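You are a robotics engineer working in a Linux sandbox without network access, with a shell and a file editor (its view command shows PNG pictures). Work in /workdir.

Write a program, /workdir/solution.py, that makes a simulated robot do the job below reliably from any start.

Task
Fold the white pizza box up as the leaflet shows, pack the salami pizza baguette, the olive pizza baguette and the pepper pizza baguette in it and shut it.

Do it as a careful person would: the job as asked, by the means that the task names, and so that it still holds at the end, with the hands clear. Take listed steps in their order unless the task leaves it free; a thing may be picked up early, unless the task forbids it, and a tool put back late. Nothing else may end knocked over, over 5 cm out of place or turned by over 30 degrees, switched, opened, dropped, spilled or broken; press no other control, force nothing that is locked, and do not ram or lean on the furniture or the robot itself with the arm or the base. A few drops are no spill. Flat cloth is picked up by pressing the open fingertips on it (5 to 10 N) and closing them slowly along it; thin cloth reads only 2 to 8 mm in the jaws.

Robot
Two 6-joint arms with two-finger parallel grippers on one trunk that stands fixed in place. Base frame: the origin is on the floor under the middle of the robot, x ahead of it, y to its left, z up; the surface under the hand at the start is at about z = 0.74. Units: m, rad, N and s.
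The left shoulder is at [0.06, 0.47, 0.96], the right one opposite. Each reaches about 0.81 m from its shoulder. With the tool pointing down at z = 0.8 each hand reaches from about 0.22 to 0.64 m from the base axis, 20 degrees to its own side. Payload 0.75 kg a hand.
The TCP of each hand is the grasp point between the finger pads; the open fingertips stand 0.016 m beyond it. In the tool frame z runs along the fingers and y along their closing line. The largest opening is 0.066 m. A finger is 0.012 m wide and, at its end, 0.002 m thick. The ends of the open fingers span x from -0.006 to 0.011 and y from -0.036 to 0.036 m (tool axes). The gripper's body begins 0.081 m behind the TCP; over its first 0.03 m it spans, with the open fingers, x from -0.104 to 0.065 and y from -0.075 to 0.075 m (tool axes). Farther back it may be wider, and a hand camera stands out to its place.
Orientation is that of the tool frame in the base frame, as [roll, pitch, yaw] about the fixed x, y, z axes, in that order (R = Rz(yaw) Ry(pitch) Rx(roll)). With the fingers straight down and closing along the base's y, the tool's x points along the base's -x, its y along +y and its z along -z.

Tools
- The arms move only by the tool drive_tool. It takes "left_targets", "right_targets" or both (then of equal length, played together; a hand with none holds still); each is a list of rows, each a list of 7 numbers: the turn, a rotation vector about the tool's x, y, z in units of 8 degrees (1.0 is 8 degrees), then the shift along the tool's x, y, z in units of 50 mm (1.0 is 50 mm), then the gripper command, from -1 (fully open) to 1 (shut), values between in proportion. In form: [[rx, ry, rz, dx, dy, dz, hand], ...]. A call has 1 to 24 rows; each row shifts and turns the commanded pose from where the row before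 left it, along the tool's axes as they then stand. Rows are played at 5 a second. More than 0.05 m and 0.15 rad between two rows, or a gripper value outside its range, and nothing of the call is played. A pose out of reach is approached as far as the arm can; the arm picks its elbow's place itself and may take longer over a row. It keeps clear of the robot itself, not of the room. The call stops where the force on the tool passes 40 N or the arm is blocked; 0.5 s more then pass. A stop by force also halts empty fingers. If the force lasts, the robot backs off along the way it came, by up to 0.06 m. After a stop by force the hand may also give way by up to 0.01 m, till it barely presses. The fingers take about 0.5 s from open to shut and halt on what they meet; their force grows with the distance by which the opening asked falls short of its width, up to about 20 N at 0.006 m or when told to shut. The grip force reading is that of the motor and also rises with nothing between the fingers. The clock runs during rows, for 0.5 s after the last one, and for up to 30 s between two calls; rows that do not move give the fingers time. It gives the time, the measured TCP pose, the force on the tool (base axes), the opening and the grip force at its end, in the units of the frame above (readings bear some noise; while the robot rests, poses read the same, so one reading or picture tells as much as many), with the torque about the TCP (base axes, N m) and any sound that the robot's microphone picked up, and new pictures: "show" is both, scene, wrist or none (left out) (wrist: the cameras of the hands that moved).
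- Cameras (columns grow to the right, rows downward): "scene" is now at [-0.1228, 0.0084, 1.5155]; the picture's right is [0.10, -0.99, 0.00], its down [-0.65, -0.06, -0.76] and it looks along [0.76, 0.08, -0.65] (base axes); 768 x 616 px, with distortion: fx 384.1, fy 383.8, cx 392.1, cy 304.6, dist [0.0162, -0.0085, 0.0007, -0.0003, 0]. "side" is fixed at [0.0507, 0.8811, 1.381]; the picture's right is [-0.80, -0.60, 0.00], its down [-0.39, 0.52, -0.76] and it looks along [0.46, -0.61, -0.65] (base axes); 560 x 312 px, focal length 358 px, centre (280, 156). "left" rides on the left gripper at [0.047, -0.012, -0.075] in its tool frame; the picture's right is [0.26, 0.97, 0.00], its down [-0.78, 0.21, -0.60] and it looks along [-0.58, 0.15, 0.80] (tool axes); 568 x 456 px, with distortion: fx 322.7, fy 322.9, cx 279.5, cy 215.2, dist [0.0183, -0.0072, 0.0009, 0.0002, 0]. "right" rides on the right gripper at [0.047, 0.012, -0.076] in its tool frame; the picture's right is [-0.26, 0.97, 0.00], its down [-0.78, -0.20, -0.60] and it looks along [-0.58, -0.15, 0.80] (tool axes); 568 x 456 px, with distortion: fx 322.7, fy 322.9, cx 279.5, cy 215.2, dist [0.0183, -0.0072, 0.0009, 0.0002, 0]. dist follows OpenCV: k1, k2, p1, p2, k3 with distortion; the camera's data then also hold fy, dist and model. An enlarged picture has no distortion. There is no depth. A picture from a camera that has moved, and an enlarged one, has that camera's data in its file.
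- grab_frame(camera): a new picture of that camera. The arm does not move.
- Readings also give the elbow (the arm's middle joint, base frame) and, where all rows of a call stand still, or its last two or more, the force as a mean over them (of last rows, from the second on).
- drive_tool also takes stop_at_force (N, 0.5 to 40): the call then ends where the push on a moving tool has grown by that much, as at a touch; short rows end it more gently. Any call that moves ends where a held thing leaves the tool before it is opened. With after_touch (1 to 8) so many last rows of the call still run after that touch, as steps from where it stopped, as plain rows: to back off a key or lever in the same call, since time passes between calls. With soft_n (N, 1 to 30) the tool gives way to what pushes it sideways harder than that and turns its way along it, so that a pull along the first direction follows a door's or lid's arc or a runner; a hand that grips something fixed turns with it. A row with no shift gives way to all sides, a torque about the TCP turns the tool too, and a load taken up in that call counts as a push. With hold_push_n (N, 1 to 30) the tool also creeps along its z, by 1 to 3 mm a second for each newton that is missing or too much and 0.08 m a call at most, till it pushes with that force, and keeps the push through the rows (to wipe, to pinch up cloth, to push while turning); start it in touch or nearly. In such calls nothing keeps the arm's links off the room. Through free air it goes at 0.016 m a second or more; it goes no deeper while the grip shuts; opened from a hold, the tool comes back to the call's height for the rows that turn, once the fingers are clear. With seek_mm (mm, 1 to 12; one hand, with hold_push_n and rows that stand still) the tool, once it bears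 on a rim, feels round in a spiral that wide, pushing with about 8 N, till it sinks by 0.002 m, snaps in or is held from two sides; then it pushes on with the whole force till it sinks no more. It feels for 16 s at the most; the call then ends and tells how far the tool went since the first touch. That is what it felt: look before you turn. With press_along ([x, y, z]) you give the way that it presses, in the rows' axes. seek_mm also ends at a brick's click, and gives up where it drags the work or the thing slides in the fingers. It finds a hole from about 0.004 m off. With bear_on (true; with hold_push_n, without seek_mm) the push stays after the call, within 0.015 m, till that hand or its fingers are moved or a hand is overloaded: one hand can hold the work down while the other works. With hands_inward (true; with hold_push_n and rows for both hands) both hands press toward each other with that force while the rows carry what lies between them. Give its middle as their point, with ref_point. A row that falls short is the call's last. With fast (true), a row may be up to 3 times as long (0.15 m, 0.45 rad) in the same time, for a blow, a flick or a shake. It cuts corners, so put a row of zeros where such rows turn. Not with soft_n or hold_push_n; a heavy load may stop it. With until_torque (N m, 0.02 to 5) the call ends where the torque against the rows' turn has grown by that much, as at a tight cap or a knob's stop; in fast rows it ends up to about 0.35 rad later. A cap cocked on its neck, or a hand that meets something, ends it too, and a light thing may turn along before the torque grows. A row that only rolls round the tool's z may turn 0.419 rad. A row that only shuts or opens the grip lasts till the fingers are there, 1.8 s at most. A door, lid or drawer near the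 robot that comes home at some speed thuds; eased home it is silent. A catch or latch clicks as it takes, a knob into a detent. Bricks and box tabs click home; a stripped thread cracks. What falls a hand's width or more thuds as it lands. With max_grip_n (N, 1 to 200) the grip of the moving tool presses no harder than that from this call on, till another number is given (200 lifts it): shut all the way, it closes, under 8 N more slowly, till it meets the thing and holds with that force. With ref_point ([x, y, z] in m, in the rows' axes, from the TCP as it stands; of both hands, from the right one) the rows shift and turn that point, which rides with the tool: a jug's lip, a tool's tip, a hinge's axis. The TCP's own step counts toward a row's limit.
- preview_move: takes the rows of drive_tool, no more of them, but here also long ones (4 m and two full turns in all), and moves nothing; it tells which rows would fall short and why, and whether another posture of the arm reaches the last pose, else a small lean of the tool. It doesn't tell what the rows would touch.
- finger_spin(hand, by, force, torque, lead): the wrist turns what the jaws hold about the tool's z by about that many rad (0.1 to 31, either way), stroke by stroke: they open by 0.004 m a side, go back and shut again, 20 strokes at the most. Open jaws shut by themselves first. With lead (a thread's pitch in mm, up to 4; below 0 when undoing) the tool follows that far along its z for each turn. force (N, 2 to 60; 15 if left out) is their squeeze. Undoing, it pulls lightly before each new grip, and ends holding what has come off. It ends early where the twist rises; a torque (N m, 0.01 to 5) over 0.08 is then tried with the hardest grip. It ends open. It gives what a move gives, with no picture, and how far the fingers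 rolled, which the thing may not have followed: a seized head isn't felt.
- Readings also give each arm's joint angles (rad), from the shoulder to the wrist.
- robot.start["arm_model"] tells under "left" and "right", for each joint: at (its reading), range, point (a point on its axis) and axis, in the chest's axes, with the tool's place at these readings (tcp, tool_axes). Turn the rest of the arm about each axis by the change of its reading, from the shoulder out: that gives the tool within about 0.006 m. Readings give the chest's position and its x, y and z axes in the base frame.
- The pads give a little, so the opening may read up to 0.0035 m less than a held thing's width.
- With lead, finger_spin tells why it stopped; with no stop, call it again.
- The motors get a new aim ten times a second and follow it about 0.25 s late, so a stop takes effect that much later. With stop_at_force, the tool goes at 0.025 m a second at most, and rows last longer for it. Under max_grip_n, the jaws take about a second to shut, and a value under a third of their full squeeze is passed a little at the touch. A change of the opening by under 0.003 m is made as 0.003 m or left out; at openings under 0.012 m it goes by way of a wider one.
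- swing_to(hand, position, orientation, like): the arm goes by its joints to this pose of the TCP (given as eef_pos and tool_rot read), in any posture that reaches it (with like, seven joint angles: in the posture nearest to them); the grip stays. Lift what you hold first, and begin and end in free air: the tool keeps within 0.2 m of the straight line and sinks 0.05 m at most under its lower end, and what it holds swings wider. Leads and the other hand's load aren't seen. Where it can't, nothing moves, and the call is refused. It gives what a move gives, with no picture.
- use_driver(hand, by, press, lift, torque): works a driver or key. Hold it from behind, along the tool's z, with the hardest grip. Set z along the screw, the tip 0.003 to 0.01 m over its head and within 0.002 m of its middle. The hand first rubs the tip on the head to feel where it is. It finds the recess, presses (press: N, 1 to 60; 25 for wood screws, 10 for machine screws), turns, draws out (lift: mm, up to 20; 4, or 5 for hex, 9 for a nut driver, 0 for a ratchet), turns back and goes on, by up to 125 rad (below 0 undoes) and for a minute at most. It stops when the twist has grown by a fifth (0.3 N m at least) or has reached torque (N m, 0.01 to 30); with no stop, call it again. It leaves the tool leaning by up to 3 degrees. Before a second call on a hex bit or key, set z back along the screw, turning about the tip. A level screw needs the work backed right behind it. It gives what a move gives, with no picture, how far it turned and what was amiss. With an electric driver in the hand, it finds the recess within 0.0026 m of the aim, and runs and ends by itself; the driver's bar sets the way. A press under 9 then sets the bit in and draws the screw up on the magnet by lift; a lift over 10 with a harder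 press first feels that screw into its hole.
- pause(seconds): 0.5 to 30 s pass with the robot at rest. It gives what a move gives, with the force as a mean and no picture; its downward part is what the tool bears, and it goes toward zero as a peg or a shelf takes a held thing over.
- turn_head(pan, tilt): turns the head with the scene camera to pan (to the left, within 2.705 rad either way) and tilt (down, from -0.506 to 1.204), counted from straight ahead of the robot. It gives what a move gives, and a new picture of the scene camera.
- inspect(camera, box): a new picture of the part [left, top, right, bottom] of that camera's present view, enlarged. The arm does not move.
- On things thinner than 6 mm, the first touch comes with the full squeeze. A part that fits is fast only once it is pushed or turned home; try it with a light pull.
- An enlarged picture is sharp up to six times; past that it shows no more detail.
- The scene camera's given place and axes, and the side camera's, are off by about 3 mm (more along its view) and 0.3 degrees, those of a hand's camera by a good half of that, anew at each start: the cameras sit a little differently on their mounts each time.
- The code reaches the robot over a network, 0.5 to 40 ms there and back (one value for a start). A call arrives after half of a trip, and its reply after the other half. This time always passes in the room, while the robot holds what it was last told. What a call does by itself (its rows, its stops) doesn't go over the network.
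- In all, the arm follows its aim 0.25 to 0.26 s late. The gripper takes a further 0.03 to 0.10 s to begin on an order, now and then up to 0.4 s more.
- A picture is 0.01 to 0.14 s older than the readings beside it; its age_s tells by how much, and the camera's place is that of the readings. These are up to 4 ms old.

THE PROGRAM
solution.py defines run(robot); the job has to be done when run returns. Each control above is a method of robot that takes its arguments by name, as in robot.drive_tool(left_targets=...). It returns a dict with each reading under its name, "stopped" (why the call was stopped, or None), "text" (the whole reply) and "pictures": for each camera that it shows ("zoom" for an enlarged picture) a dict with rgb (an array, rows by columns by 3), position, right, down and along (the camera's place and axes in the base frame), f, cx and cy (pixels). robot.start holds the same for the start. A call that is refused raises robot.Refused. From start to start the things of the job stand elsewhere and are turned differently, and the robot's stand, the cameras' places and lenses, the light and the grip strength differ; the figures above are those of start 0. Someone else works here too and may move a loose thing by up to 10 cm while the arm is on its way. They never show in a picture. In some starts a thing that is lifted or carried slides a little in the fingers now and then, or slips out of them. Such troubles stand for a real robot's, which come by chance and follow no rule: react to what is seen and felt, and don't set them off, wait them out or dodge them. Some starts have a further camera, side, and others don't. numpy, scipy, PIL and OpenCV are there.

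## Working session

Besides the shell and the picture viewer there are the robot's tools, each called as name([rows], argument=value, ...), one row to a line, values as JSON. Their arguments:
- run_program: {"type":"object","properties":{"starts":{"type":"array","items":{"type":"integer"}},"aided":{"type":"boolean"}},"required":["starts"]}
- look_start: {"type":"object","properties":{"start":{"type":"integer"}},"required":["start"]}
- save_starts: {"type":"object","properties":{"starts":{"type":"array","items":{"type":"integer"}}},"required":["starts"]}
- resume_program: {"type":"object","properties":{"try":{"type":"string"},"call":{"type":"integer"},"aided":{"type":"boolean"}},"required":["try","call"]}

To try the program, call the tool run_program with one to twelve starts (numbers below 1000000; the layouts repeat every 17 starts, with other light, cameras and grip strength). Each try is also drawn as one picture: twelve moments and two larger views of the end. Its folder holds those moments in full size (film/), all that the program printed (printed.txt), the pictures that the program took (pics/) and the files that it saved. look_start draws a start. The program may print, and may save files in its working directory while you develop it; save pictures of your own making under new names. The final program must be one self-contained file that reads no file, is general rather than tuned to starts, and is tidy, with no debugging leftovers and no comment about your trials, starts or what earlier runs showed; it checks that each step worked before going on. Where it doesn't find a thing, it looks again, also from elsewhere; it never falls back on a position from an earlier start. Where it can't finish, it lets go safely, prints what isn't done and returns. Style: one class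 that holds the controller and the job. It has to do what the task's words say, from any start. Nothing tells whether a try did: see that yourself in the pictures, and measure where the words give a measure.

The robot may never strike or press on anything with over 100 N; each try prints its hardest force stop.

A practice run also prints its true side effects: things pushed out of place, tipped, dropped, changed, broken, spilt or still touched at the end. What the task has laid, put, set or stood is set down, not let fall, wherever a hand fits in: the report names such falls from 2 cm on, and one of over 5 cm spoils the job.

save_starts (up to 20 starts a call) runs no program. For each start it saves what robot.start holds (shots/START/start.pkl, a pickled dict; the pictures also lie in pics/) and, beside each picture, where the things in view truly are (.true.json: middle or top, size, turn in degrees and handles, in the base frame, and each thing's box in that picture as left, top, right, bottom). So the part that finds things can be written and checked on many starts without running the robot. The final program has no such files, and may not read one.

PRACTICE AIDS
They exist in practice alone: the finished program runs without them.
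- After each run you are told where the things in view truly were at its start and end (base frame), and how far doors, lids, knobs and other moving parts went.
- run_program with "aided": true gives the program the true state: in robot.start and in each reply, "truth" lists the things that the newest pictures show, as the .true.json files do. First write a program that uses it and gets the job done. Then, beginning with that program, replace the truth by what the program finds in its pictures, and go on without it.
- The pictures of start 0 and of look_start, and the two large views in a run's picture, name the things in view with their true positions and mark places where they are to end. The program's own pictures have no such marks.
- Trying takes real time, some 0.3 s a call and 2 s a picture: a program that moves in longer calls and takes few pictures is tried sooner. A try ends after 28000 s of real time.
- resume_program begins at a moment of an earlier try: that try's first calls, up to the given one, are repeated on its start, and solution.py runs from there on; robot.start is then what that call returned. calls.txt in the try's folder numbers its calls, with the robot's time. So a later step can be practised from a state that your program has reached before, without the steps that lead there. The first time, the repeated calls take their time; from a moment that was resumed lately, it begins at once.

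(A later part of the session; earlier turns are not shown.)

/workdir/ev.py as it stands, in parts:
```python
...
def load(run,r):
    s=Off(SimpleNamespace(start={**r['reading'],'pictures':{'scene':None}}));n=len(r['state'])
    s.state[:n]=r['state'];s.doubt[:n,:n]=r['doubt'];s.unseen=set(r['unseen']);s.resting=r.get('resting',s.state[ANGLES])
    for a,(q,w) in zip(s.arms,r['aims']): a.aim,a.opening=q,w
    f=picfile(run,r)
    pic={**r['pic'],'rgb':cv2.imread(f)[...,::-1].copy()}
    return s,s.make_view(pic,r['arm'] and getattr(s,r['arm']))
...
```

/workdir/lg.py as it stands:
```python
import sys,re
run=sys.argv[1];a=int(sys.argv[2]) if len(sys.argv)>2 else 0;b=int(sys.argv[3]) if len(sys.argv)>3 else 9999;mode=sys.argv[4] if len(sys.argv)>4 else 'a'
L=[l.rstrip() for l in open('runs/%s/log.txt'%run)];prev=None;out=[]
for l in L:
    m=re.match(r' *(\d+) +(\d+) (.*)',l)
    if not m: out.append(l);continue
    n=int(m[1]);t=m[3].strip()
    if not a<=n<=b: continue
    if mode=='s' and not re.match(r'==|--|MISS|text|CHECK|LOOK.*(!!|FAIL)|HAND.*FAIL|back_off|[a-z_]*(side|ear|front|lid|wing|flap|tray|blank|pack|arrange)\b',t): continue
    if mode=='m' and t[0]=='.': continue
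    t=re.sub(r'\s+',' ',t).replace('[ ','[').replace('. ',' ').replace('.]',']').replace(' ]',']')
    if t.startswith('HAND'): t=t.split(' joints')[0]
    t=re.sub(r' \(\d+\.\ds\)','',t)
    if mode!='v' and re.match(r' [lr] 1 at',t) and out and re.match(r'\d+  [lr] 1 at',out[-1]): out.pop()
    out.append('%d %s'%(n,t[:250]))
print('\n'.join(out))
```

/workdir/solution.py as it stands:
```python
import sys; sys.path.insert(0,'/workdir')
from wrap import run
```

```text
Trying to pack the salami baguette: the salami baguette is out of reach.
The box is folded, packed and shut.

start 167: the program ran to its end; ended at 1535 s after 621 calls; force stops 0; side effects: none; picture: runs/085_start167/film.png
truly, at the start (base frame, m): white pizza box middle [0.447, 0.131, 0.741], turned -8.0 degrees; salami pizza baguette middle [0.441, -0.216, 0.754], turned -86.0 degrees; white pizza box inside top [0.448, 0.133, 0.743], turned -8.0 degrees; olive pizza baguette middle [0.521, -0.216, 0.754], turned -88.0 degrees; pepper pizza baguette middle [0.601, -0.216, 0.754], turned -90.0 degrees; white pizza box left side middle [0.318, 0.15, 0.741], turned to 0.0 degrees (shut 90.0, open 0.0); white pizza box back wall middle [0.467, 0.261, 0.741], turned to -0.0 degrees (shut 90.0, open 0.0); white pizza box left back ear middle [0.337, 0.28, 0.741], turned to 0.0 degrees (shut 90.0, open 0.0); white pizza box front wall middle [0.428, 0.001, 0.741], turned to -0.0 degrees (shut 90.0, open 0.0); white pizza box left front ear middle [0.298, 0.019, 0.741], turned to -0.0 degrees (shut 90.0, open 0.0); white pizza box wall top middle [0.424, -0.026, 0.741], turned to -0.0 degrees (shut 90.0, open 0.0); white pizza box right side middle [0.577, 0.112, 0.741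], turned to 0.0 degrees (shut 90.0, open 0.0); white pizza box inner wall middle [0.42, -0.053, 0.741], turned to 0.0 degrees (shut 90.0, open 0.0); white pizza box right back ear middle [0.596, 0.241, 0.741], turned to 0.0 degrees (shut 90.0, open 0.0); white pizza box right front ear middle [0.557, -0.019, 0.741], turned to -0.0 degrees (shut 90.0, open 0.0); white pizza box lid middle [0.485, 0.386, 0.741], turned to 0.0 degrees (shut 90.0, open 0.0)
truly, at the end (base frame, m): white pizza box middle [0.417, 0.099, 0.741], turned 1.0 degrees; salami pizza baguette middle [0.478, 0.105, 0.753], turned -84.0 degrees; white pizza box inside top [0.417, 0.101, 0.743], turned 1.0 degrees; olive pizza baguette middle [0.35, 0.099, 0.753], turned -95.0 degrees; pepper pizza baguette middle [0.414, 0.1, 0.753], turned -91.0 degrees; blue t-shirt middle [0.49, -0.495, 0.779], its own corners (two of the hem, then the upper outer ends) [[0.409, -0.49, 0.746], [0.485, -0.472, 0.745], [0.506, -0.593, 0.745], [0.429, -0.422, 0.747]], the middle of its top edge [0.582, -0.548, 0.746], 17% lying open; white tub middle [0.481, -0.505, 0.777], turned -90.0 degrees; green shorts middle [0.477, 0.769, 0.777], its own corners (two of the hem, then the upper outer ends) [[0.425, 0.777, 0.745], [0.43, 0.66, 0.745], [0.538, 0.645, 0.747], [0.565, 0.795, 0.747]], the middle of its top edge [0.493, 0.69, 0.745], 18% lying open; red tub middle [0.476, 0.76, 0.777], turned -90.0 degrees
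truly, parts that move: white pizza box left side turns from 90 (shut) to 0 (open) degrees: 0 at the start, 0 to 141.6 on the way, 89.4 at the end; white pizza box back wall turns from 90 (shut) to 0 (open) degrees: -0 at the start, -0.6 to 90.5 on the way, 90.5 at the end; white pizza box left back ear turns from 90 (shut) to 0 (open) degrees: 0 at the start, -12.3 to 150.7 on the way, 91.2 at the end; white pizza box front wall turns from 90 (shut) to 0 (open) degrees: -0 at the start, -0.1 to 90.6 on the way, 89.4 at the end; white pizza box left front ear turns from 90 (shut) to 0 (open) degrees: -0 at the start, -12 to 150.6 on the way, 89.6 at the end; white pizza box wall top turns from 90 (shut) to 0 (open) degrees: -0 at the start, -0.2 to 97.2 on the way, 89.9 at the end; white pizza box right side turns from 90 (shut) to 0 (open) degrees: 0 at the start, 0 to 143.4 on the way, 89.4 at the end; white pizza box inner wall turns from 90 (shut) to 0 (open) degrees: 0 at the start, 0 to 109.1 on the way, 89.2 at the end
The box is folded, packed and shut.

start 154: the program ran to its end; ended at 1795 s after 741 calls; force stops 0; side effects: none; picture: runs/085_start154/film.png
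truly, at the start (base frame, m): white pizza box middle [0.499, 0.318, 0.741], turned 11.0 degrees; salami pizza baguette middle [0.351, -0.031, 0.754], turned -88.0 degrees; white pizza box inside top [0.499, 0.32, 0.743], turned 11.0 degrees; olive pizza baguette middle [0.431, -0.033, 0.754], turned -90.0 degrees; pepper pizza baguette middle [0.511, -0.035, 0.754], turned -92.0 degrees; white pizza box left side middle [0.37, 0.294, 0.741], turned to 0.0 degrees (shut 90.0, open 0.0); white pizza box left front ear middle [0.396, 0.164, 0.741], turned to -0.0 degrees (shut 90.0, open 0.0); white pizza box left back ear middle [0.346, 0.422, 0.741], turned to 0.0 degrees (shut 90.0, open 0.0); white pizza box front wall middle [0.524, 0.189, 0.741], turned to -0.0 degrees (shut 90.0, open 0.0); white pizza box wall top middle [0.529, 0.162, 0.741], turned to -0.0 degrees (shut 90.0, open 0.0); baking tray middle [0.431, -0.033, 0.746], turned -90.0 degrees; white pizza box inner wall middle [0.535, 0.135, 0.741], turned to 0.0 degrees (shut 90.0, open 0.0); white pizza box back wall middle [0.474, 0.447, 0.741], turned to -0.0 degrees (shut 90.0, open 0.0); white pizza box right side middle [0.628, 0.343, 0.741], turned to 0.0 degrees (shut 90.0, open 0.0); white pizza box right front ear middle [0.653, 0.213, 0.741], turned to -0.0 degrees (shut 90.0, open 0.0); white pizza box left lid wing middle [0.331, 0.551, 0.741], turned to 0.0 degrees (shut 90.0, open 0.0)
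truly, at the end (base frame, m): white pizza box middle [0.418, 0.205, 0.741], turned -1.0 degrees; salami pizza baguette middle [0.485, 0.201, 0.753], turned -96.0 degrees; white pizza box inside top [0.418, 0.207, 0.743], turned -1.0 degrees; olive pizza baguette middle [0.36, 0.204, 0.753], turned -84.0 degrees; pepper pizza baguette middle [0.422, 0.208, 0.753], turned -90.0 degrees; white pizza box left back ear middle [0.341, 0.309, 0.766], turned to 93.2 degrees (shut 90.0, open 0.0); white pizza box back wall middle [0.421, 0.312, 0.766], turned to 90.6 degrees (shut 90.0, open 0.0)
truly, parts that move: white pizza box left side turns from 90 (shut) to 0 (open) degrees: 0 at the start, 0 to 141.8 on the way, 89.5 at the end; white pizza box left front ear turns from 90 (shut) to 0 (open) degrees: -0 at the start, -12.3 to 153 on the way, 89.6 at the end; white pizza box left back ear turns from 90 (shut) to 0 (open) degrees: 0 at the start, -12.6 to 150.1 on the way, 93.2 at the end; white pizza box front wall turns from 90 (shut) to 0 (open) degrees: -0 at the start, -0.3 to 90.6 on the way, 89.4 at the end; white pizza box wall top turns from 90 (shut) to 0 (open) degrees: -0 at the start, -0.2 to 97.4 on the way, 91 at the end; white pizza box inner wall turns from 90 (shut) to 0 (open) degrees: 0 at the start, 0 to 110.4 on the way, 88.2 at the end; white pizza box back wall turns from 90 (shut) to 0 (open) degrees: -0 at the start, -0.5 to 90.6 on the way, 90.6 at the end; white pizza box right side turns from 90 (shut) to 0 (open) degrees: 0 at the start, 0 to 143.7 on the way, 89.5 at the end
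Trying to pack the salami baguette: the held thing left the tool.
The box is folded, packed and shut.

start 159: the program ran to its end; ended at 1714 s after 721 calls; force stops 0; side effects: baguette olive was dropped, not set down; olive pizza baguette was let fall 8 cm into its place; picture: runs/085_start159/film.png
truly, at the start (base frame, m): white pizza box middle [0.462, 0.227, 0.741], turned 19.0 degrees; salami pizza baguette middle [0.414, -0.111, 0.754], turned -88.0 degrees; white pizza box inside top [0.462, 0.228, 0.743], turned 19.0 degrees; olive pizza baguette middle [0.494, -0.113, 0.754], turned -90.0 degrees; pepper pizza baguette middle [0.574, -0.116, 0.754], turned -92.0 degrees; baking tray middle [0.494, -0.113, 0.746], turned -90.0 degrees; white pizza box left front ear middle [0.38, 0.059, 0.741], turned to 0.0 degrees (shut 90.0, open 0.0); white pizza box left side middle [0.338, 0.185, 0.741], turned to 0.0 degrees (shut 90.0, open 0.0); white pizza box left back ear middle [0.297, 0.309, 0.741], turned to 0.0 degrees (shut 90.0, open 0.0); white pizza box back wall middle [0.421, 0.351, 0.741], turned to -0.0 degrees (shut 90.0, open 0.0); white pizza box inner wall middle [0.521, 0.05, 0.741], turned to 0.0 degrees (shut 90.0, open 0.0); blue t-shirt middle [0.49, -0.395, 0.779], its own corners (two of the hem, then the upper outer ends) [[0.409, -0.39, 0.746], [0.485, -0.372, 0.745], [0.506, -0.493, 0.745], [0.429, -0.322, 0.747]], the middle of its top edge [0.582, -0.448, 0.746], 17% lying open; white pizza box wall top middle [0.513, 0.076, 0.741], turned to -0.0 degrees (shut 90.0, open 0.0); white tub middle [0.481, -0.405, 0.777], turned -90.0 degrees; white pizza box front wall middle [0.504, 0.102, 0.741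], turned to -0.0 degrees (shut 90.0, open 0.0); white pizza box left lid wing middle [0.264, 0.435, 0.741], turned to 0.0 degrees (shut 90.0, open 0.0)
truly, at the end (base frame, m): white pizza box middle [0.419, 0.169, 0.741], turned -1.0 degrees; salami pizza baguette middle [0.48, 0.166, 0.753], turned -95.0 degrees; white pizza box inside top [0.42, 0.171, 0.743], turned -1.0 degrees; olive pizza baguette middle [0.355, 0.167, 0.753], turned -82.0 degrees; pepper pizza baguette middle [0.417, 0.168, 0.753], turned -88.0 degrees; blue t-shirt middle [0.49, -0.395, 0.779], its own corners (two of the hem, then the upper outer ends) [[0.409, -0.39, 0.746], [0.485, -0.372, 0.745], [0.506, -0.493, 0.745], [0.429, -0.322, 0.747]], the middle of its top edge [0.582, -0.448, 0.746], 17% lying open; white tub middle [0.481, -0.405, 0.777], turned -90.0 degrees; green shorts middle [0.477, 0.867, 0.777], its own corners (two of the hem, then the upper outer ends) [[0.425, 0.876, 0.745], [0.43, 0.759, 0.745], [0.538, 0.744, 0.747], [0.565, 0.894, 0.747]], the middle of its top edge [0.493, 0.789, 0.745], 18% lying open; red tub middle [0.476, 0.858, 0.777], turned -90.0 degrees
truly, parts that move: white pizza box left front ear turns from 90 (shut) to 0 (open) degrees: 0 at the start, -13.6 to 146 on the way, 89.6 at the end; white pizza box left side turns from 90 (shut) to 0 (open) degrees: 0 at the start, 0 to 142.4 on the way, 89.4 at the end; white pizza box left back ear turns from 90 (shut) to 0 (open) degrees: 0 at the start, -13.9 to 150 on the way, 91 at the end; white pizza box back wall turns from 90 (shut) to 0 (open) degrees: -0 at the start, -0.1 to 90.5 on the way, 90.5 at the end; white pizza box inner wall turns from 90 (shut) to 0 (open) degrees: 0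 at the start, 0 to 109.8 on the way, 89.8 at the end; white pizza box wall top turns from 90 (shut) to 0 (open) degrees: -0 at the start, -0.2 to 97.3 on the way, 89.3 at the end; white pizza box front wall turns from 90 (shut) to 0 (open) degrees: -0 at the start, -0.6 to 90.6 on the way, 89.4 at the end; white pizza box left lid wing turns from 90 (shut) to 0 (open) degrees: 0 at the start, 0 to 146 on the way, 87.8 at the end
Trying to pack the olive baguette: the held thing left the tool.
The box is folded, packed and shut.

start 164: the program ran to its end; ended at 1549 s after 631 calls; force stops 0; side effects: baking tray was pushed out of place; picture: runs/085_start164/film.png
truly, at the start (base frame, m): white pizza box middle [0.463, 0.219, 0.741], turned -2.0 degrees; salami pizza baguette middle [0.573, -0.129, 0.754], turned 90.0 degrees; white pizza box inside top [0.463, 0.221, 0.743], turned -2.0 degrees; olive pizza baguette middle [0.493, -0.123, 0.754], turned 88.0 degrees; pepper pizza baguette middle [0.413, -0.117, 0.754], turned 86.0 degrees; white pizza box left side middle [0.332, 0.224, 0.741], turned to 0.0 degrees (shut 90.0, open 0.0); white pizza box left back ear middle [0.337, 0.354, 0.741], turned to 0.0 degrees (shut 90.0, open 0.0); white pizza box left front ear middle [0.328, 0.091, 0.741], turned to -0.0 degrees (shut 90.0, open 0.0); white pizza box back wall middle [0.468, 0.35, 0.741], turned to -0.0 degrees (shut 90.0, open 0.0); white pizza box front wall middle [0.459, 0.088, 0.741], turned to -0.0 degrees (shut 90.0, open 0.0); white pizza box inner wall middle [0.457, 0.032, 0.741], turned to 0.0 degrees (shut 90.0, open 0.0); baking tray middle [0.493, -0.123, 0.746], turned 88.0 degrees; white pizza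 box wall top middle [0.458, 0.06, 0.741], turned to -0.0 degrees (shut 90.0, open 0.0); white pizza box right side middle [0.594, 0.214, 0.741], turned to 0.0 degrees (shut 90.0, open 0.0); white pizza box left lid wing middle [0.351, 0.484, 0.741], turned to 0.0 degrees (shut 90.0, open 0.0); white pizza box right back ear middle [0.599, 0.345, 0.741], turned to 0.0 degrees (shut 90.0, open 0.0)
truly, at the end (base frame, m): white pizza box middle [0.378, 0.221, 0.741], turned 0.0 degrees; salami pizza baguette middle [0.438, 0.222, 0.753], turned 90.0 degrees; white pizza box inside top [0.378, 0.223, 0.743], turned 0.0 degrees; olive pizza baguette middle [0.313, 0.22, 0.753], turned 90.0 degrees; pepper pizza baguette middle [0.354, 0.152, 0.784], turned 80.0 degrees; white pizza box lid flap middle [0.377, 0.481, 0.941], turned to 84.6 degrees (shut 90.0, open 0.0); white pizza box left lid wing middle [0.274, 0.419, 0.862], turned to 87.4 degrees (shut 90.0, open 0.0); white pizza box lid middle [0.377, 0.432, 0.847], turned to 19.8 degrees (shut 90.0, open 0.0); white pizza box right lid wing middle [0.48, 0.42, 0.862], turned to 86.0 degrees (shut 90.0, open 0.0); blue t-shirt middle [0.49, -0.395, 0.779], its own corners (two of the hem, then the upper outer ends) [[0.409, -0.39, 0.746], [0.485, -0.372, 0.745], [0.506, -0.493, 0.745], [0.429, -0.322, 0.747]], the middle of its top edge [0.582, -0.448, 0.746], 17% lying open; white tub middle [0.481, -0.405, 0.777], turned -90.0 degrees; white pizza box back wall middle [0.377, 0.349, 0.755], turned to 31.9 degrees (shut 90.0, open 0.0); white pizza box left back ear middle [0.298, 0.325, 0.766], turned to 88.7 degrees (shut 90.0, open 0.0); green shorts middle [0.477, 0.867, 0.777], its own corners (two of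 the hem, then the upper outer ends) [[0.425, 0.876, 0.745], [0.43, 0.759, 0.745], [0.538, 0.744, 0.747], [0.565, 0.894, 0.747]], the middle of its top edge [0.493, 0.789, 0.745], 18% lying open; white pizza box right back ear middle [0.457, 0.325, 0.766], turned to 88.4 degrees (shut 90.0, open 0.0); red tub middle [0.476, 0.858, 0.777], turned -90.0 degrees
truly, parts that move: white pizza box left side turns from 90 (shut) to 0 (open) degrees: 0 at the start, 0 to 142 on the way, 89.8 at the end; white pizza box left back ear turns from 90 (shut) to 0 (open) degrees: 0 at the start, -13.1 to 150.6 on the way, 88.7 at the end; white pizza box left front ear turns from 90 (shut) to 0 (open) degrees: -0 at the start, -12.8 to 153 on the way, 89.6 at the end; white pizza box back wall turns from 90 (shut) to 0 (open) degrees: -0 at the start, -0.7 to 78.8 on the way, 31.9 at the end; white pizza box front wall turns from 90 (shut) to 0 (open) degrees: -0 at the start, -0.4 to 90.7 on the way, 89.4 at the end; white pizza box inner wall turns from 90 (shut) to 0 (open) degrees: 0 at the start, 0 to 109.4 on the way, 93.4 at the end; white pizza box wall top turns from 90 (shut) to 0 (open) degrees: -0 at the start, -0.1 to 97.4 on the way, 85.7 at the end; white pizza box right side turns from 90 (shut) to 0 (open) degrees: 0 at the start, 0 to 143 on the way, 89 at the end
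Trying to pack the pepper baguette: the held thing left the tool.
Trying to pack the pepper baguette: the baguette isn't where it was.
Trying to pack the pepper baguette: the baguette isn't where it was.
Trying to pack the pepper baguette: the baguette isn't where it was.
Trying to pack the pepper baguette: the baguette isn't where it was.
Trying to pack the pepper baguette: the baguette isn't where it was.
Stopped: could not pack the pepper baguette. Not done: pack the pepper baguette, put the tray back, shut the lid.

start 163: the program ran to its end; ended at 1589 s after 659 calls; force stops 0; side effects: none; picture: runs/085_start163/film.png
truly, at the start (base frame, m): white pizza box middle [0.466, 0.331, 0.741], turned -5.0 degrees; salami pizza baguette middle [0.556, -0.006, 0.754], turned 103.0 degrees; white pizza box inside top [0.466, 0.332, 0.743], turned -5.0 degrees; olive pizza baguette middle [0.477, -0.018, 0.754], turned 101.0 degrees; pepper pizza baguette middle [0.398, -0.03, 0.754], turned 99.0 degrees; white pizza box left front ear middle [0.325, 0.209, 0.741], turned to -0.0 degrees (shut 90.0, open 0.0); white pizza box front wall middle [0.456, 0.2, 0.741], turned to -0.0 degrees (shut 90.0, open 0.0); white pizza box wall top middle [0.453, 0.172, 0.741], turned to -0.0 degrees (shut 90.0, open 0.0); white pizza box left side middle [0.335, 0.341, 0.741], turned to 0.0 degrees (shut 90.0, open 0.0); white pizza box inner wall middle [0.451, 0.145, 0.741], turned to 0.0 degrees (shut 90.0, open 0.0); baking tray middle [0.477, -0.018, 0.746], turned 101.0 degrees; white pizza box right front ear middle [0.586, 0.188, 0.741], turned to -0.0 degrees (shut 90.0, open 0.0); blue t-shirt middle [0.49, -0.295, 0.779], its own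 corners (two of the hem, then the upper outer ends) [[0.409, -0.29, 0.746], [0.485, -0.272, 0.745], [0.506, -0.393, 0.745], [0.429, -0.222, 0.747]], the middle of its top edge [0.582, -0.348, 0.746], 17% lying open; white pizza box right side middle [0.597, 0.32, 0.741], turned to 0.0 degrees (shut 90.0, open 0.0); white tub middle [0.481, -0.305, 0.777], turned -90.0 degrees; white pizza box left back ear middle [0.346, 0.471, 0.741], turned to 0.0 degrees (shut 90.0, open 0.0)
truly, at the end (base frame, m): white pizza box middle [0.42, 0.201, 0.741], turned -1.0 degrees; salami pizza baguette middle [0.48, 0.2, 0.753], turned 91.0 degrees; white pizza box inside top [0.42, 0.202, 0.743], turned -1.0 degrees; olive pizza baguette middle [0.35, 0.201, 0.753], turned 90.0 degrees; pepper pizza baguette middle [0.417, 0.2, 0.753], turned 88.0 degrees; white pizza box left back ear middle [0.344, 0.305, 0.766], turned to 91.9 degrees (shut 90.0, open 0.0); white pizza box back wall middle [0.423, 0.307, 0.766], turned to 90.5 degrees (shut 90.0, open 0.0)
truly, parts that move: white pizza box left front ear turns from 90 (shut) to 0 (open) degrees: -0 at the start, -12 to 150.4 on the way, 89.6 at the end; white pizza box front wall turns from 90 (shut) to 0 (open) degrees: -0 at the start, -0 to 90.6 on the way, 89.4 at the end; white pizza box wall top turns from 90 (shut) to 0 (open) degrees: -0 at the start, -0.1 to 97.5 on the way, 86.9 at the end; white pizza box left side turns from 90 (shut) to 0 (open) degrees: 0 at the start, 0 to 141.6 on the way, 89.4 at the end; white pizza box inner wall turns from 90 (shut) to 0 (open) degrees: 0 at the start, 0 to 109.7 on the way, 92.3 at the end; white pizza box right front ear turns from 90 (shut) to 0 (open) degrees: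 -0 at the start, -18 to 148.4 on the way, 89.6 at the end; white pizza box right side turns from 90 (shut) to 0 (open) degrees: 0 at the start, 0 to 143.8 on the way, 89.4 at the end; white pizza box left back ear turns from 90 (shut) to 0 (open) degrees: 0 at the start, -12.3 to 150.9 on the way, 91.9 at the end
Trying to fold the ears in: the box has moved.
The box is folded, packed and shut.

start 158: the program ran to its end; ended at 1532 s after 602 calls; force stops 0; side effects: baking tray was pushed out of place; picture: runs/085_start158/film.png
truly, at the start (base frame, m): white pizza box middle [0.474, 0.236, 0.741], turned -10.0 degrees; salami pizza baguette middle [0.466, -0.117, 0.754], turned -88.0 degrees; white pizza box inside top [0.475, 0.238, 0.743], turned -10.0 degrees; olive pizza baguette middle [0.546, -0.12, 0.754], turned -90.0 degrees; pepper pizza baguette middle [0.626, -0.123, 0.754], turned -92.0 degrees; white pizza box back wall middle [0.497, 0.365, 0.741], turned to -0.0 degrees (shut 90.0, open 0.0); white pizza box left side middle [0.345, 0.259, 0.741], turned to 0.0 degrees (shut 90.0, open 0.0); white pizza box left back ear middle [0.368, 0.388, 0.741], turned to 0.0 degrees (shut 90.0, open 0.0); white pizza box inner wall middle [0.442, 0.052, 0.741], turned to 0.0 degrees (shut 90.0, open 0.0); white pizza box right side middle [0.603, 0.213, 0.741], turned to 0.0 degrees (shut 90.0, open 0.0); white pizza box right back ear middle [0.626, 0.342, 0.741], turned to 0.0 degrees (shut 90.0, open 0.0); white pizza box lid middle [0.519, 0.489, 0.741], turned to 0.0 degrees (shut 90.0, open 0.0); white pizza box front wall middle [0.451, 0.107, 0.741], turned to -0.0 degrees (shut 90.0, open 0.0); white pizza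 box wall top middle [0.447, 0.079, 0.741], turned to -0.0 degrees (shut 90.0, open 0.0); white pizza box left lid wing middle [0.4, 0.514, 0.741], turned to 0.0 degrees (shut 90.0, open 0.0); white pizza box left front ear middle [0.322, 0.128, 0.741], turned to -0.0 degrees (shut 90.0, open 0.0)
truly, at the end (base frame, m): white pizza box middle [0.38, 0.231, 0.741], turned -1.0 degrees; salami pizza baguette middle [0.426, 0.227, 0.753], turned -89.0 degrees; white pizza box inside top [0.38, 0.232, 0.743], turned -1.0 degrees; olive pizza baguette middle [0.35, 0.165, 0.783], turned -85.0 degrees; pepper pizza baguette middle [0.487, -0.002, 0.754], turned -95.0 degrees; white pizza box lid flap middle [0.383, 0.495, 0.938], turned to 84.7 degrees (shut 90.0, open 0.0); white pizza box left lid wing middle [0.279, 0.432, 0.862], turned to 87.6 degrees (shut 90.0, open 0.0); white pizza box lid middle [0.382, 0.444, 0.846], turned to 15.2 degrees (shut 90.0, open 0.0); white pizza box right lid wing middle [0.486, 0.43, 0.862], turned to 84.4 degrees (shut 90.0, open 0.0); blue t-shirt middle [0.49, -0.395, 0.779], its own corners (two of the hem, then the upper outer ends) [[0.409, -0.39, 0.746], [0.485, -0.372, 0.745], [0.507, -0.493, 0.745], [0.429, -0.322, 0.747]], the middle of its top edge [0.582, -0.448, 0.746], 17% lying open; white pizza box back wall middle [0.381, 0.358, 0.755], turned to 34.3 degrees (shut 90.0, open 0.0); white pizza box left back ear middle [0.302, 0.335, 0.766], turned to 89.1 degrees (shut 90.0, open 0.0); white tub middle [0.481, -0.405, 0.777], turned -90.0 degrees; green shorts middle [0.476, 0.868, 0.777], its own corners (two of the hem, then the upper outer ends) [[0.424, 0.876, 0.745], [0.429, 0.759, 0.745], [0.538, 0.745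, 0.747], [0.564, 0.894, 0.747]], the middle of its top edge [0.493, 0.79, 0.745], 18% lying open; red tub middle [0.476, 0.858, 0.777], turned -90.0 degrees; white pizza box right back ear middle [0.46, 0.333, 0.766], turned to 89.0 degrees (shut 90.0, open 0.0)
truly, parts that move: white pizza box back wall turns from 90 (shut) to 0 (open) degrees: -0 at the start, -0.4 to 86 on the way, 34.3 at the end; white pizza box left side turns from 90 (shut) to 0 (open) degrees: 0 at the start, 0 to 141.4 on the way, 89.9 at the end; white pizza box left back ear turns from 90 (shut) to 0 (open) degrees: 0 at the start, -12 to 150.5 on the way, 89.1 at the end; white pizza box inner wall turns from 90 (shut) to 0 (open) degrees: 0 at the start, 0 to 109.7 on the way, 91.1 at the end; white pizza box right side turns from 90 (shut) to 0 (open) degrees: 0 at the start, 0 to 143.8 on the way, 89.1 at the end; white pizza box right back ear turns from 90 (shut) to 0 (open) degrees: 0 at the start, -18.5 to 150.3 on the way, 89 at the end; white pizza box lid turns from 90 (shut) to 0 (open) degrees: 0 at the start, -3.3 to 37.8 on the way, 15.2 at the end; white pizza box front wall turns from 90 (shut) to 0 (open) degrees: -0 at the start, -0.1 to 90.6 on the way, 89.4 at the end
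Trying to lock the front wall: the box has moved.
Trying to pack the olive baguette: the arm was stopped: stopped in row 14 (left hand): the held thing left the tool; the commanded pose is now the measured one.
Trying to pack the olive baguette: the baguette isn't where it was.
Trying to pack the olive baguette: the baguette isn't where it was.
Trying to pack the olive baguette: the baguette isn't where it was.
Trying to pack the olive baguette: the baguette isn't where it was.
Trying to pack the olive baguette: the baguette isn't where it was.
Stopped: could not pack the olive baguette. Not done: pack the olive baguette, pack the pepper baguette, put the tray back, shut the lid.

start 161: the program ran to its end; ended at 1934 s after 821 calls; force stops 0; side effects: none; picture: runs/085_start161/film.png
truly, at the start (base frame, m): white pizza box middle [0.473, 0.233, 0.741], turned 12.0 degrees; salami pizza baguette middle [0.404, -0.127, 0.754], turned -86.0 degrees; white pizza box inside top [0.472, 0.235, 0.743], turned 12.0 degrees; olive pizza baguette middle [0.484, -0.128, 0.754], turned -88.0 degrees; pepper pizza baguette middle [0.564, -0.129, 0.754], turned -90.0 degrees; baking tray middle [0.484, -0.128, 0.746], turned -88.0 degrees; white pizza box left front ear middle [0.372, 0.076, 0.741], turned to -0.0 degrees (shut 90.0, open 0.0); white pizza box inner wall middle [0.512, 0.051, 0.741], turned to 0.0 degrees (shut 90.0, open 0.0); blue t-shirt middle [0.49, -0.395, 0.779], its own corners (two of the hem, then the upper outer ends) [[0.409, -0.39, 0.746], [0.485, -0.372, 0.745], [0.506, -0.493, 0.745], [0.429, -0.322, 0.747]], the middle of its top edge [0.582, -0.448, 0.746], 17% lying open; white pizza box left side middle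 [0.345, 0.206, 0.741], turned to 0.0 degrees (shut 90.0, open 0.0); white pizza box wall top middle [0.506, 0.078, 0.741], turned to -0.0 degrees (shut 90.0, open 0.0); white tub middle [0.481, -0.405, 0.777], turned -90.0 degrees; white pizza box front wall middle [0.5, 0.105, 0.741], turned to -0.0 degrees (shut 90.0, open 0.0); white pizza box left back ear middle [0.317, 0.334, 0.741], turned to 0.0 degrees (shut 90.0, open 0.0); white pizza box back wall middle [0.445, 0.362, 0.741], turned to -0.0 degrees (shut 90.0, open 0.0); white pizza box right front ear middle [0.629, 0.131, 0.741], turned to -0.0 degrees (shut 90.0, open 0.0)
truly, at the end (base frame, m): white pizza box middle [0.421, 0.171, 0.741], turned 0.0 degrees; salami pizza baguette middle [0.481, 0.17, 0.753], turned -95.0 degrees; white pizza box inside top [0.421, 0.173, 0.743], turned 0.0 degrees; olive pizza baguette middle [0.356, 0.169, 0.753], turned -84.0 degrees; pepper pizza baguette middle [0.42, 0.172, 0.753], turned -90.0 degrees; blue t-shirt middle [0.49, -0.395, 0.779], its own corners (two of the hem, then the upper outer ends) [[0.409, -0.39, 0.746], [0.485, -0.372, 0.745], [0.506, -0.493, 0.745], [0.429, -0.322, 0.747]], the middle of its top edge [0.582, -0.448, 0.746], 17% lying open; white tub middle [0.481, -0.405, 0.777], turned -90.0 degrees; green shorts middle [0.477, 0.867, 0.777], its own corners (two of the hem, then the upper outer ends) [[0.425, 0.876, 0.745], [0.43, 0.759, 0.745], [0.538, 0.744, 0.747], [0.565, 0.894, 0.747]], the middle of its top edge [0.493, 0.789, 0.745], 18% lying open; red tub middle [0.476, 0.858, 0.777], turned -90.0 degrees
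truly, parts that move: white pizza box left front ear turns from 90 (shut) to 0 (open) degrees: -0 at the start, -11.1 to 149.6 on the way, 89.6 at the end; white pizza box inner wall turns from 90 (shut) to 0 (open) degrees: 0 at the start, 0 to 110.2 on the way, 90.1 at the end; white pizza box left side turns from 90 (shut) to 0 (open) degrees: 0 at the start, 0 to 141.2 on the way, 89.5 at the end; white pizza box wall top turns from 90 (shut) to 0 (open) degrees: -0 at the start, -0.2 to 97.4 on the way, 89.1 at the end; white pizza box front wall turns from 90 (shut) to 0 (open) degrees: -0 at the start, -1 to 90.6 on the way, 89.4 at the end; white pizza box left back ear turns from 90 (shut) to 0 (open) degrees: 0 at the start, -11.4 to 150.2 on the way, 90.4 at the end; white pizza box back wall turns from 90 (shut) to 0 (open) degrees: -0 at the start, -1.2 to 90.5 on the way, 90.5 at the end; white pizza box right front ear turns from 90 (shut) to 0 (open) degrees: -0 at the start, -17.5 to 141 on the way, 89.6 at the end
Trying to fold the near wing in: the box has moved.
The box is folded, packed and shut.

start 162: the program ran to its end; ended at 1650 s after 685 calls; force stops 0; side effects: none; picture: runs/085_start162/film.png
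truly, at the start (base frame, m): white pizza box middle [0.447, 0.224, 0.741], turned 11.0 degrees; salami pizza baguette middle [0.534, -0.117, 0.754], turned 91.0 degrees; white pizza box inside top [0.446, 0.226, 0.743], turned 11.0 degrees; olive pizza baguette middle [0.454, -0.112, 0.754], turned 89.0 degrees; pepper pizza baguette middle [0.374, -0.108, 0.754], turned 87.0 degrees; white pizza box left front ear middle [0.344, 0.069, 0.741], turned to 0.0 degrees (shut 90.0, open 0.0); baking tray middle [0.454, -0.112, 0.746], turned 89.0 degrees; white pizza box left side middle [0.318, 0.199, 0.741], turned to 0.0 degrees (shut 90.0, open 0.0); white pizza box inner wall middle [0.483, 0.042, 0.741], turned to 0.0 degrees (shut 90.0, open 0.0); white pizza box wall top middle [0.478, 0.068, 0.741], turned to -0.0 degrees (shut 90.0, open 0.0); white pizza box left back ear middle [0.293, 0.327, 0.741], turned to 0.0 degrees (shut 90.0, open 0.0); white pizza box front wall middle [0.472, 0.096, 0.741], turned to -0.0 degrees (shut 90.0, open 0.0); white pizza box back wall middle [0.421, 0.353, 0.741], turned to -0.0 degrees (shut 90.0, open 0.0)
truly, at the end (base frame, m): white pizza box middle [0.412, 0.169, 0.741], turned -2.0 degrees; salami pizza baguette middle [0.473, 0.169, 0.753], turned 89.0 degrees; white pizza box inside top [0.413, 0.17, 0.743], turned -2.0 degrees; olive pizza baguette middle [0.344, 0.167, 0.753], turned 89.0 degrees; pepper pizza baguette middle [0.41, 0.166, 0.753], turned 88.0 degrees; blue t-shirt middle [0.49, -0.395, 0.779], its own corners (two of the hem, then the upper outer ends) [[0.409, -0.39, 0.746], [0.485, -0.372, 0.745], [0.506, -0.493, 0.745], [0.429, -0.322, 0.747]], the middle of its top edge [0.582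, -0.448, 0.746], 17% lying open; white tub middle [0.481, -0.405, 0.777], turned -90.0 degrees; green shorts middle [0.477, 0.867, 0.777], its own corners (two of the hem, then the upper outer ends) [[0.425, 0.876, 0.745], [0.43, 0.759, 0.745], [0.538, 0.744, 0.747], [0.565, 0.894, 0.747]], the middle of its top edge [0.493, 0.789, 0.745], 18% lying open; red tub middle [0.476, 0.858, 0.777], turned -90.0 degrees
truly, parts that move: white pizza box left front ear turns from 90 (shut) to 0 (open) degrees: 0 at the start, -13.5 to 144.4 on the way, 89.6 at the end; white pizza box left side turns from 90 (shut) to 0 (open) degrees: 0 at the start, 0 to 142.3 on the way, 89.5 at the end; white pizza box inner wall turns from 90 (shut) to 0 (open) degrees: 0 at the start, 0 to 110.2 on the way, 92.9 at the end; white pizza box wall top turns from 90 (shut) to 0 (open) degrees: -0 at the start, -0.2 to 97.3 on the way, 86.2 at the end; white pizza box left back ear turns from 90 (shut) to 0 (open) degrees: 0 at the start, -13.8 to 150.2 on the way, 92.3 at the end; white pizza box front wall turns from 90 (shut) to 0 (open) degrees: -0 at the start, -0.2 to 90.6 on the way, 89.4 at the end; white pizza box back wall turns from 90 (shut) to 0 (open) degrees: -0 at the start, -1.3 to 90.6 on the way, 90.5 at the end; white pizza box lid flap turns from 90 (shut) to 0 (open) degrees: 0 at the start, -27.9 to 141.4 on the way, 89.1 at the end
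The box is folded, packed and shut.

start 166: the program ran to its end; ended at 1608 s after 664 calls; force stops 0; side effects: none; picture: runs/085_start166/film.png
truly, at the start (base frame, m): white pizza box middle [0.509, 0.273, 0.741], turned 13.0 degrees; salami pizza baguette middle [0.413, -0.076, 0.754], turned -82.0 degrees; white pizza box inside top [0.509, 0.274, 0.743], turned 13.0 degrees; olive pizza baguette middle [0.493, -0.071, 0.754], turned -84.0 degrees; pepper pizza baguette middle [0.573, -0.065, 0.754], turned -86.0 degrees; white pizza box back wall middle [0.478, 0.4, 0.741], turned to -0.0 degrees (shut 90.0, open 0.0); white pizza box left back ear middle [0.351, 0.369, 0.741], turned to 0.0 degrees (shut 90.0, open 0.0); white pizza box left side middle [0.381, 0.242, 0.741], turned to 0.0 degrees (shut 90.0, open 0.0); white pizza box lid middle [0.449, 0.523, 0.741], turned to 0.0 degrees (shut 90.0, open 0.0); white pizza box right back ear middle [0.606, 0.43, 0.741], turned to 0.0 degrees (shut 90.0, open 0.0); white pizza box left lid wing middle [0.33, 0.498, 0.741], turned to 0.0 degrees (shut 90.0, open 0.0); baking tray middle [0.493, -0.071, 0.746], turned -84.0 degrees; white pizza box right side middle [0.636, 0.303, 0.741], turned to 0.0 degrees (shut 90.0, open 0.0); white pizza box front wall middle [0.539, 0.145, 0.741], turned to -0.0 degrees (shut 90.0, open 0.0); white pizza box left front ear middle [0.412, 0.113, 0.741], turned to -0.0 degrees (shut 90.0, open 0.0); white pizza box right lid wing middle [0.566, 0.554, 0.741], turned to 0.0 degrees (shut 90.0, open 0.0)
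truly, at the end (base frame, m): white pizza box middle [0.476, 0.163, 0.741], turned -2.0 degrees; salami pizza baguette middle [0.538, 0.153, 0.753], turned -98.0 degrees; white pizza box inside top [0.476, 0.164, 0.743], turned -2.0 degrees; olive pizza baguette middle [0.412, 0.159, 0.753], turned -84.0 degrees; pepper pizza baguette middle [0.474, 0.162, 0.753], turned -92.0 degrees; blue t-shirt middle [0.54, -0.345, 0.779], its own corners (two of the hem, then the upper outer ends) [[0.459, -0.34, 0.746], [0.535, -0.322, 0.745], [0.557, -0.443, 0.745], [0.479, -0.272, 0.747]], the middle of its top edge [0.632, -0.398, 0.746], 17% lying open
truly, parts that move: white pizza box back wall turns from 90 (shut) to 0 (open) degrees: -0 at the start, -0.7 to 90.6 on the way, 90.5 at the end; white pizza box left back ear turns from 90 (shut) to 0 (open) degrees: 0 at the start, -11.9 to 149.9 on the way, 92.4 at the end; white pizza box left side turns from 90 (shut) to 0 (open) degrees: 0 at the start, 0 to 141.4 on the way, 89.3 at the end; white pizza box lid turns from 90 (shut) to 0 (open) degrees: 0 at the start, -3.4 to 91.8 on the way, 90.5 at the end; white pizza box right back ear turns from 90 (shut) to 0 (open) degrees: 0 at the start, -14.8 to 151.2 on the way, 92.3 at the end; white pizza box left lid wing turns from 90 (shut) to 0 (open) degrees: 0 at the start, 0 to 145.1 on the way, 87.8 at the end; white pizza box right side turns from 90 (shut) to 0 (open) degrees: 0 at the start, 0 to 142.8 on the way, 89.3 at the end; white pizza box front wall turns from 90 (shut) to 0 (open) degrees: -0 at the start, -0.2 to 90.6 on the way, 89.4 at the end
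Trying to shut the lid: the box has moved.
The box is folded, packed and shut.
```

```bash
cd /workdir && cp job.py solution.py; grep -n "MISS" runs/085_start158/log.txt runs/085_start164/log.txt runs/085_start155/log.txt | cut -c1-110 | head -20; python3 lg.py 085_start158 505 560 a | cut -c1-200; ls runs/085_start158/pics | grep png | tail -12 | tr '\n' ' '; ls runs/085_start164/pics | grep png | tail -8 | tr '\n' ' '
```

```text
runs/085_start158/log.txt:306: 275   729  MISS the box has moved < approach < take < raise_front < raise_front
runs/085_start158/log.txt:592: 540  1405  MISS the arm was stopped: stopped in row 14 (left hand): the held th
runs/085_start158/log.txt:605: 552  1428  MISS the baguette isn't where it was < sight_baguette < sight_baguet
runs/085_start158/log.txt:618: 563  1450  MISS the baguette isn't where it was < sight_baguette < sight_baguet
runs/085_start158/log.txt:631: 574  1473  MISS the baguette isn't where it was < sight_baguette < sight_baguet
runs/085_start158/log.txt:644: 585  1494  MISS the baguette isn't where it was < sight_baguette < sight_baguet
runs/085_start158/log.txt:657: 596  1517  MISS the baguette isn't where it was < sight_baguette < sight_baguet
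runs/085_start164/log.txt:587: 547  1401  MISS the held thing left the tool < grasp_baguette < pack
runs/085_start164/log.txt:605: 563  1429  MISS the baguette isn't where it was < sight_baguette < sight_baguet
runs/085_start164/log.txt:622: 579  1456  MISS the baguette isn't where it was < sight_baguette < sight_baguet
runs/085_start164/log.txt:640: 596  1483  MISS the baguette isn't where it was < sight_baguette < sight_baguet
runs/085_start164/log.txt:655: 610  1509  MISS the baguette isn't where it was < sight_baguette < sight_baguet
runs/085_start164/log.txt:670: 624  1534  MISS the baguette isn't where it was < sight_baguette < sight_baguet
runs/085_start155/log.txt:515: 477  1264  MISS the salami baguette is out of reach < pack
runs/085_start155/log.txt:571: 523  1336  MISS the salami baguette is out of reach < pack
505 FOOD salami [325 14] 88 err [-2 2] -1 | pepper [483 -2] 84 err [-4 -0] -1 | olive [403 6] 88 err [-4 1] 1 | tray [406 4] -2
505 grasp_baguette left [325 14 740] 0
507  l 28 at [-57 -210.3 87.8] off [-0.6 -0.8 0.8] 0.3° w 64.5/66 F [-7 10 1]
508 SIGHT moved [2 3 0] 0
509  l 5 at [-54.3 -206.7 36] off [-0 -0.2 -0] 0.3° w 64.5/66 F [-1 -2 4]
510 SIGHT moved [0 1 0] 0
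511  l 5 at [-54.1 -205.8 9] off [0.2 0.8 -1] 0.3° w 64.5/66 F [1 -2 3]
512  l 8 at [-54.2 -204.7 7] off [0.1 1.8 -3] 0.3° w 49.8/0 F [-1 -1 5] max_grip_n
513  l 5 at [-54.8 -204 11.3] off [-0.5 2.6 -1.7] 0.5° w 49.8/0 F [6 -11 -6]
514  l 7 at [-53.2 -206.9 89.8] off [1.1 -0.3 -0.2] 0.4° w 49.8/0 F [0 -1 -7]
515  l 16 at [49.9 0.4 88.4] off [-1.1 0.4 -0.6] 0.4° w 49.8/0 F [10 -8 -4]
516 LOOK ok 0.79 box [378 224] 1.0 err [-3.6 1.2] -0.1 |NS 90/90 FS 88/89 NB 90/89 FB 90/89 NF 117/90!! FF 82/? FW 87/89 WT 88/88 IW 90/91 BW 37/34 LID 13/15 NW 86/? FWi 85/84 FL 85/?
517  l 1 at [50 1.3 88.4] off [-1 1.3 -0.6] 0.4° w 49.8/0 F [9 -7 -4]
518 LOOK ok 0.78 box [377 224] 1.0 err [-3.7 1.2] -0.1 |NS 90/90 FS 88/89 NB 90/89 FB 90/89 NF 117/90!! FF 82/? FW 87/89 WT 88/88 IW 90/91 BW 37/34 LID 13/15 NW 86/? FWi 85/84 FL 85/?
519  l 5 at [51 1.9 37.9] off [-0 1.9 -0.1] 0.3° w 49.8/0 F [1 -1 3]
520  l 1 at [51.9 0.2 37.4] off [0.9 0.2 -0.6] 0.1° w 49.8/0 F [-7 6 1]
521  l 6 at [47.9 1.5 9.9] off [-3.1 1.5 -2.1] 0.5° w 49.8/0 F [-1 1 2]
522  l 4 at [47.8 1.5 9.4] off [-3.2 1.5 -2.6] 0.5° w 57.9/58 F [0 -0 2] max_grip_n
523  l 7 at [49.2 -0.3 88.4] off [-1.8 -0.3 -0.6] 0.2° w 57.9/58 F [-1 0 -6]
525  l 29 at [-65.7 380.3 310.8] off [-4.1 -0.9 1.8] 0.5° w 57.9/58 F [0 0 3]
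526 LOOK ok 0.84 box [377 224] 1.0 err [-3.5 1.1] 0.0 |NS 90/? FS 88/? NB 90/89 FB 90/89 NF 117/? FF 82/? FW 87/? WT 88/? IW 90/? BW 37/34 LID 13/15 NW 87/88 FWi 85/84 FL 85/85
528 CHECKPOINT 12 call 528
528 == 12 pack the olive baguette
528 pack olive
529 LOOK ok 0.82 box [378 224] 1.0 err [-3.4 1.2] 0.0 |NS 90/? FS 88/? NB 90/89 FB 90/89 NF 117/? FF 82/? FW 87/? WT 88/? IW 90/? BW 37/34 LID 13/15 NW 87/88 FWi 85/84 FL 85/85
530 FOOD salami [423 221] 92 err [-4 -0] 0 | pepper [485 -1] 84 err [-2 1] -1 | olive [403 5] 88 err [-4 -0] 1 | tray [405 5] -2
530 grasp_baguette left [403 5 740] 10
532  l 28 at [20.9 -219.7 88.2] off [-0.6 -0.4 0.5] 0.2° w 63.9/66 F [-8 11 0]
533 SIGHT moved [4 4 0] -2
534  l 5 at [24.4 -215.9 36.9] off [-1.2 -0.5 0.2] 0.2° w 63.9/66 F [2 -2 4]
535 SIGHT moved [0 1 0] 1
536  l 5 at [23.7 -214.1 8.6] off [-1.9 1.3 -2.1] 0.3° w 63.9/66 F [-1 2 3]
537  l 8 at [22.8 -213.3 5.2] off [-2.8 2.2 -5.5] 0.7° w 42.3/0 F [-4 4 3] max_grip_n
538  l 5 at [22.5 -213.6 10.8] off [-3.1 1.8 -2.8] 0.5° w 42.3/0 F [6 -8 -7]
539  l 7 at [25.7 -214.9 90] off [0.1 0.5 -0.7] 0.4° w 42.3/0 F [-1 -0 -6]
540 text: stopped in row 14 (left hand): the held thing left the tool; the commanded pose is now the measured one ['stopped in row 14 (left hand): the held thing left the tool; the commanded pose is n
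540  l 16 at [-41.1 -30.3 89.7] off [0 0 0] 0.0° w 14.7/0 F [-1 2 -1]
540 MISS the arm was stopped: stopped in row 14 (left hand): the held thing left the tool; the commanded pose is now the measured one < play < play < follow < pack
540 back_off
542  l 3 at [-41.2 -29.4 89] off [-0 1 -0.2] 0.3° w 18.0/18 F [-2 2 -3] max_grip_n
543  l 6 at [-40.1 -18.6 159.4] off [0.8 -0.5 1.3] 0.3° w 18.0/18 F [-0 -2 -6]
544  l 24 at [-62 381.1 311.7] off [-0.4 -0.2 2.7] 0.2° w 30.0/30 F [-5 -4 -5]
544 find_box
546 LOOK ok 0.78 box [377 234] -0.6 err [-3.1 2.7] 0.4 |NS 89/? FS 89/? NB 94/89 FB 93/89 NF 116/? FF 94/? FW 85/? WT 93/? IW 97/? BW 38/34 LID 12/15 NW 85/88 FWi 86/84 FL 85/85
547 LOOK ok 0.80 box [376 232] -0.7 err [-3.3 1.1] 0.3 |NS 90/? FS 88/? NB 91/89 FB 90/89 NF 115/? FF 96/? FW 87/? WT 92/? IW 96/? BW 36/34 LID 13/15 NW 87/88 FWi 84/84 FL 85/85
547 pack olive
548 LOOK ok 0.80 box [376 232] -0.7 err [-3.2 1.1] 0.3 |NS 90/? FS 88/? NB 90/89 FB 90/89 NF 116/? FF 96/? FW 87/? WT 92/? IW 96/? BW 37/34 LID 13/15 NW 86/88 FWi 85/84 FL 85/85
549 FOOD salami [421 227] 92 err [-5 0] 1 | pepper [485 -1] 84 err [-2 1] -1 | olive [363 181] 124 err [13 16] 29 | tray [406 6] -4
549 grasp_baguette left [363 181 740] 0
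551  l 25 at [-9.4 -52.5 88.5] off [3.3 -1.9 1.5] 0.7° w 66.0/66 F [-6 6 0]
552 MISS the baguette isn't where it was < sight_baguette < sight_baguette < grasp_baguette < grasp_baguette < pack
552 back_off
553  l 3 at [-9.2 -52.8 88.6] off [3.5 -2.2 1.6] 0.7° w 66.0/66 F [-6 6 2] max_grip_n
554  l 6 at [-11.7 -51.6 157.8] off [1.1 -1 0.8] 0.5° w 66.0/66 F [1 0 -5]
555  l 24 at [-72.3 369.5 310.2] off [-0.5 -1.7 1.2] 0.2° w 66.0/66 F [1 -0 4]
555 find_box
557 LOOK ok 0.81 box [377 234] -0.6 err [-2.9 2.9] 0.4 |NS 89/? FS 89/? NB 94/89 FB 93/89 NF 114/? FF 94/? FW 85/? WT 93/? IW 97/? BW 38/34 LID 12/15 NW 85/88 FWi 86/84 FL 85/85
558 LOOK ok 0.81 box [376 232] -0.7 err [-3.3 1.1] 0.3 |NS 90/? FS 88/? NB 91/89 FB 91/89 NF 114/? FF 96/? FW 87/? WT 92/? IW 96/? BW 36/34 LID 13/15 NW 87/88 FWi 84/84 FL 85/85
558 pack olive
559 LOOK ok 0.81 box [376 232] -0.7 err [-3.1 1.1] 0.3 |NS 90/? FS 89/? NB 91/89 FB 90/89 NF 114/? FF 96/? FW 87/? WT 92/? IW 96/? BW 36/34 LID 13/15 NW 86/88 FWi 85/84 FL 85/85
560 FOOD salami [421 228] 92 err [-5 1] 1 | pepper [485 -2] 84 err [-2 0] -1 | olive [363 182] 124 err [13 17] 29 | tray [405 5] -2
560 grasp_baguette left [363 182 740] 0
637_zoom.png 638_zoom.png 641_left.png 645_scene.png 646_zoom.png 647_zoom.png 648_zoom.png 649_zoom.png 652_left.png 656_scene.png 657_zoom.png 658_zoom.png 675_zoom.png 676_zoom.png 677_zoom.png 680_left.png 682_left.png 687_scene.png 688_zoom.png 689_zoom.png 
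```

```bash
cd /workdir && cat > /tmp/m3.py <<'E'
from PIL import Image
fs=['runs/085_start158/pics/649_zoom.png','runs/085_start158/pics/652_left.png','runs/085_start164/pics/677_zoom.png','runs/085_start164/pics/680_left.png']
im=Image.new('RGB',(1400,1100))
for i,f in enumerate(fs):
    a=Image.open(f).convert('RGB');print(a.size);a.thumbnail((700,550));im.paste(a,((i%2)*700,(i//2)*550))
im.save('/tmp/m3.png')
E
python3 /tmp/m3.py; python3 - <<'E'
import pickle
rec=pickle.load(open('/workdir/runs/085_start158/rec.pkl','rb'))
r=[r for r in rec if r['kind']=='food'][-1]
for k,t in r['things'].items():
    if 'baguette' in k: print(t)
E
```

```text
(768, 614)
(568, 456)
(768, 614)
(568, 456)
{'name': 'salami pizza baguette', 'centre': [0.426, 0.227, 0.753], 'size': [0.15, 0.05, 0.02], 'yaw': -89.0, 'tilt': 0, 'foot_top_z': [0.743, 0.763]}
{'name': 'olive pizza baguette', 'centre': [0.35, 0.165, 0.783], 'size': [0.15, 0.05, 0.02], 'yaw': -85.0, 'tilt': 32, 'foot_top_z': [0.733, 0.832]}
{'name': 'pepper pizza baguette', 'centre': [0.487, -0.002, 0.754], 'size': [0.15, 0.05, 0.02], 'yaw': -95.0, 'tilt': 0, 'foot_top_z': [0.744, 0.764]}
```

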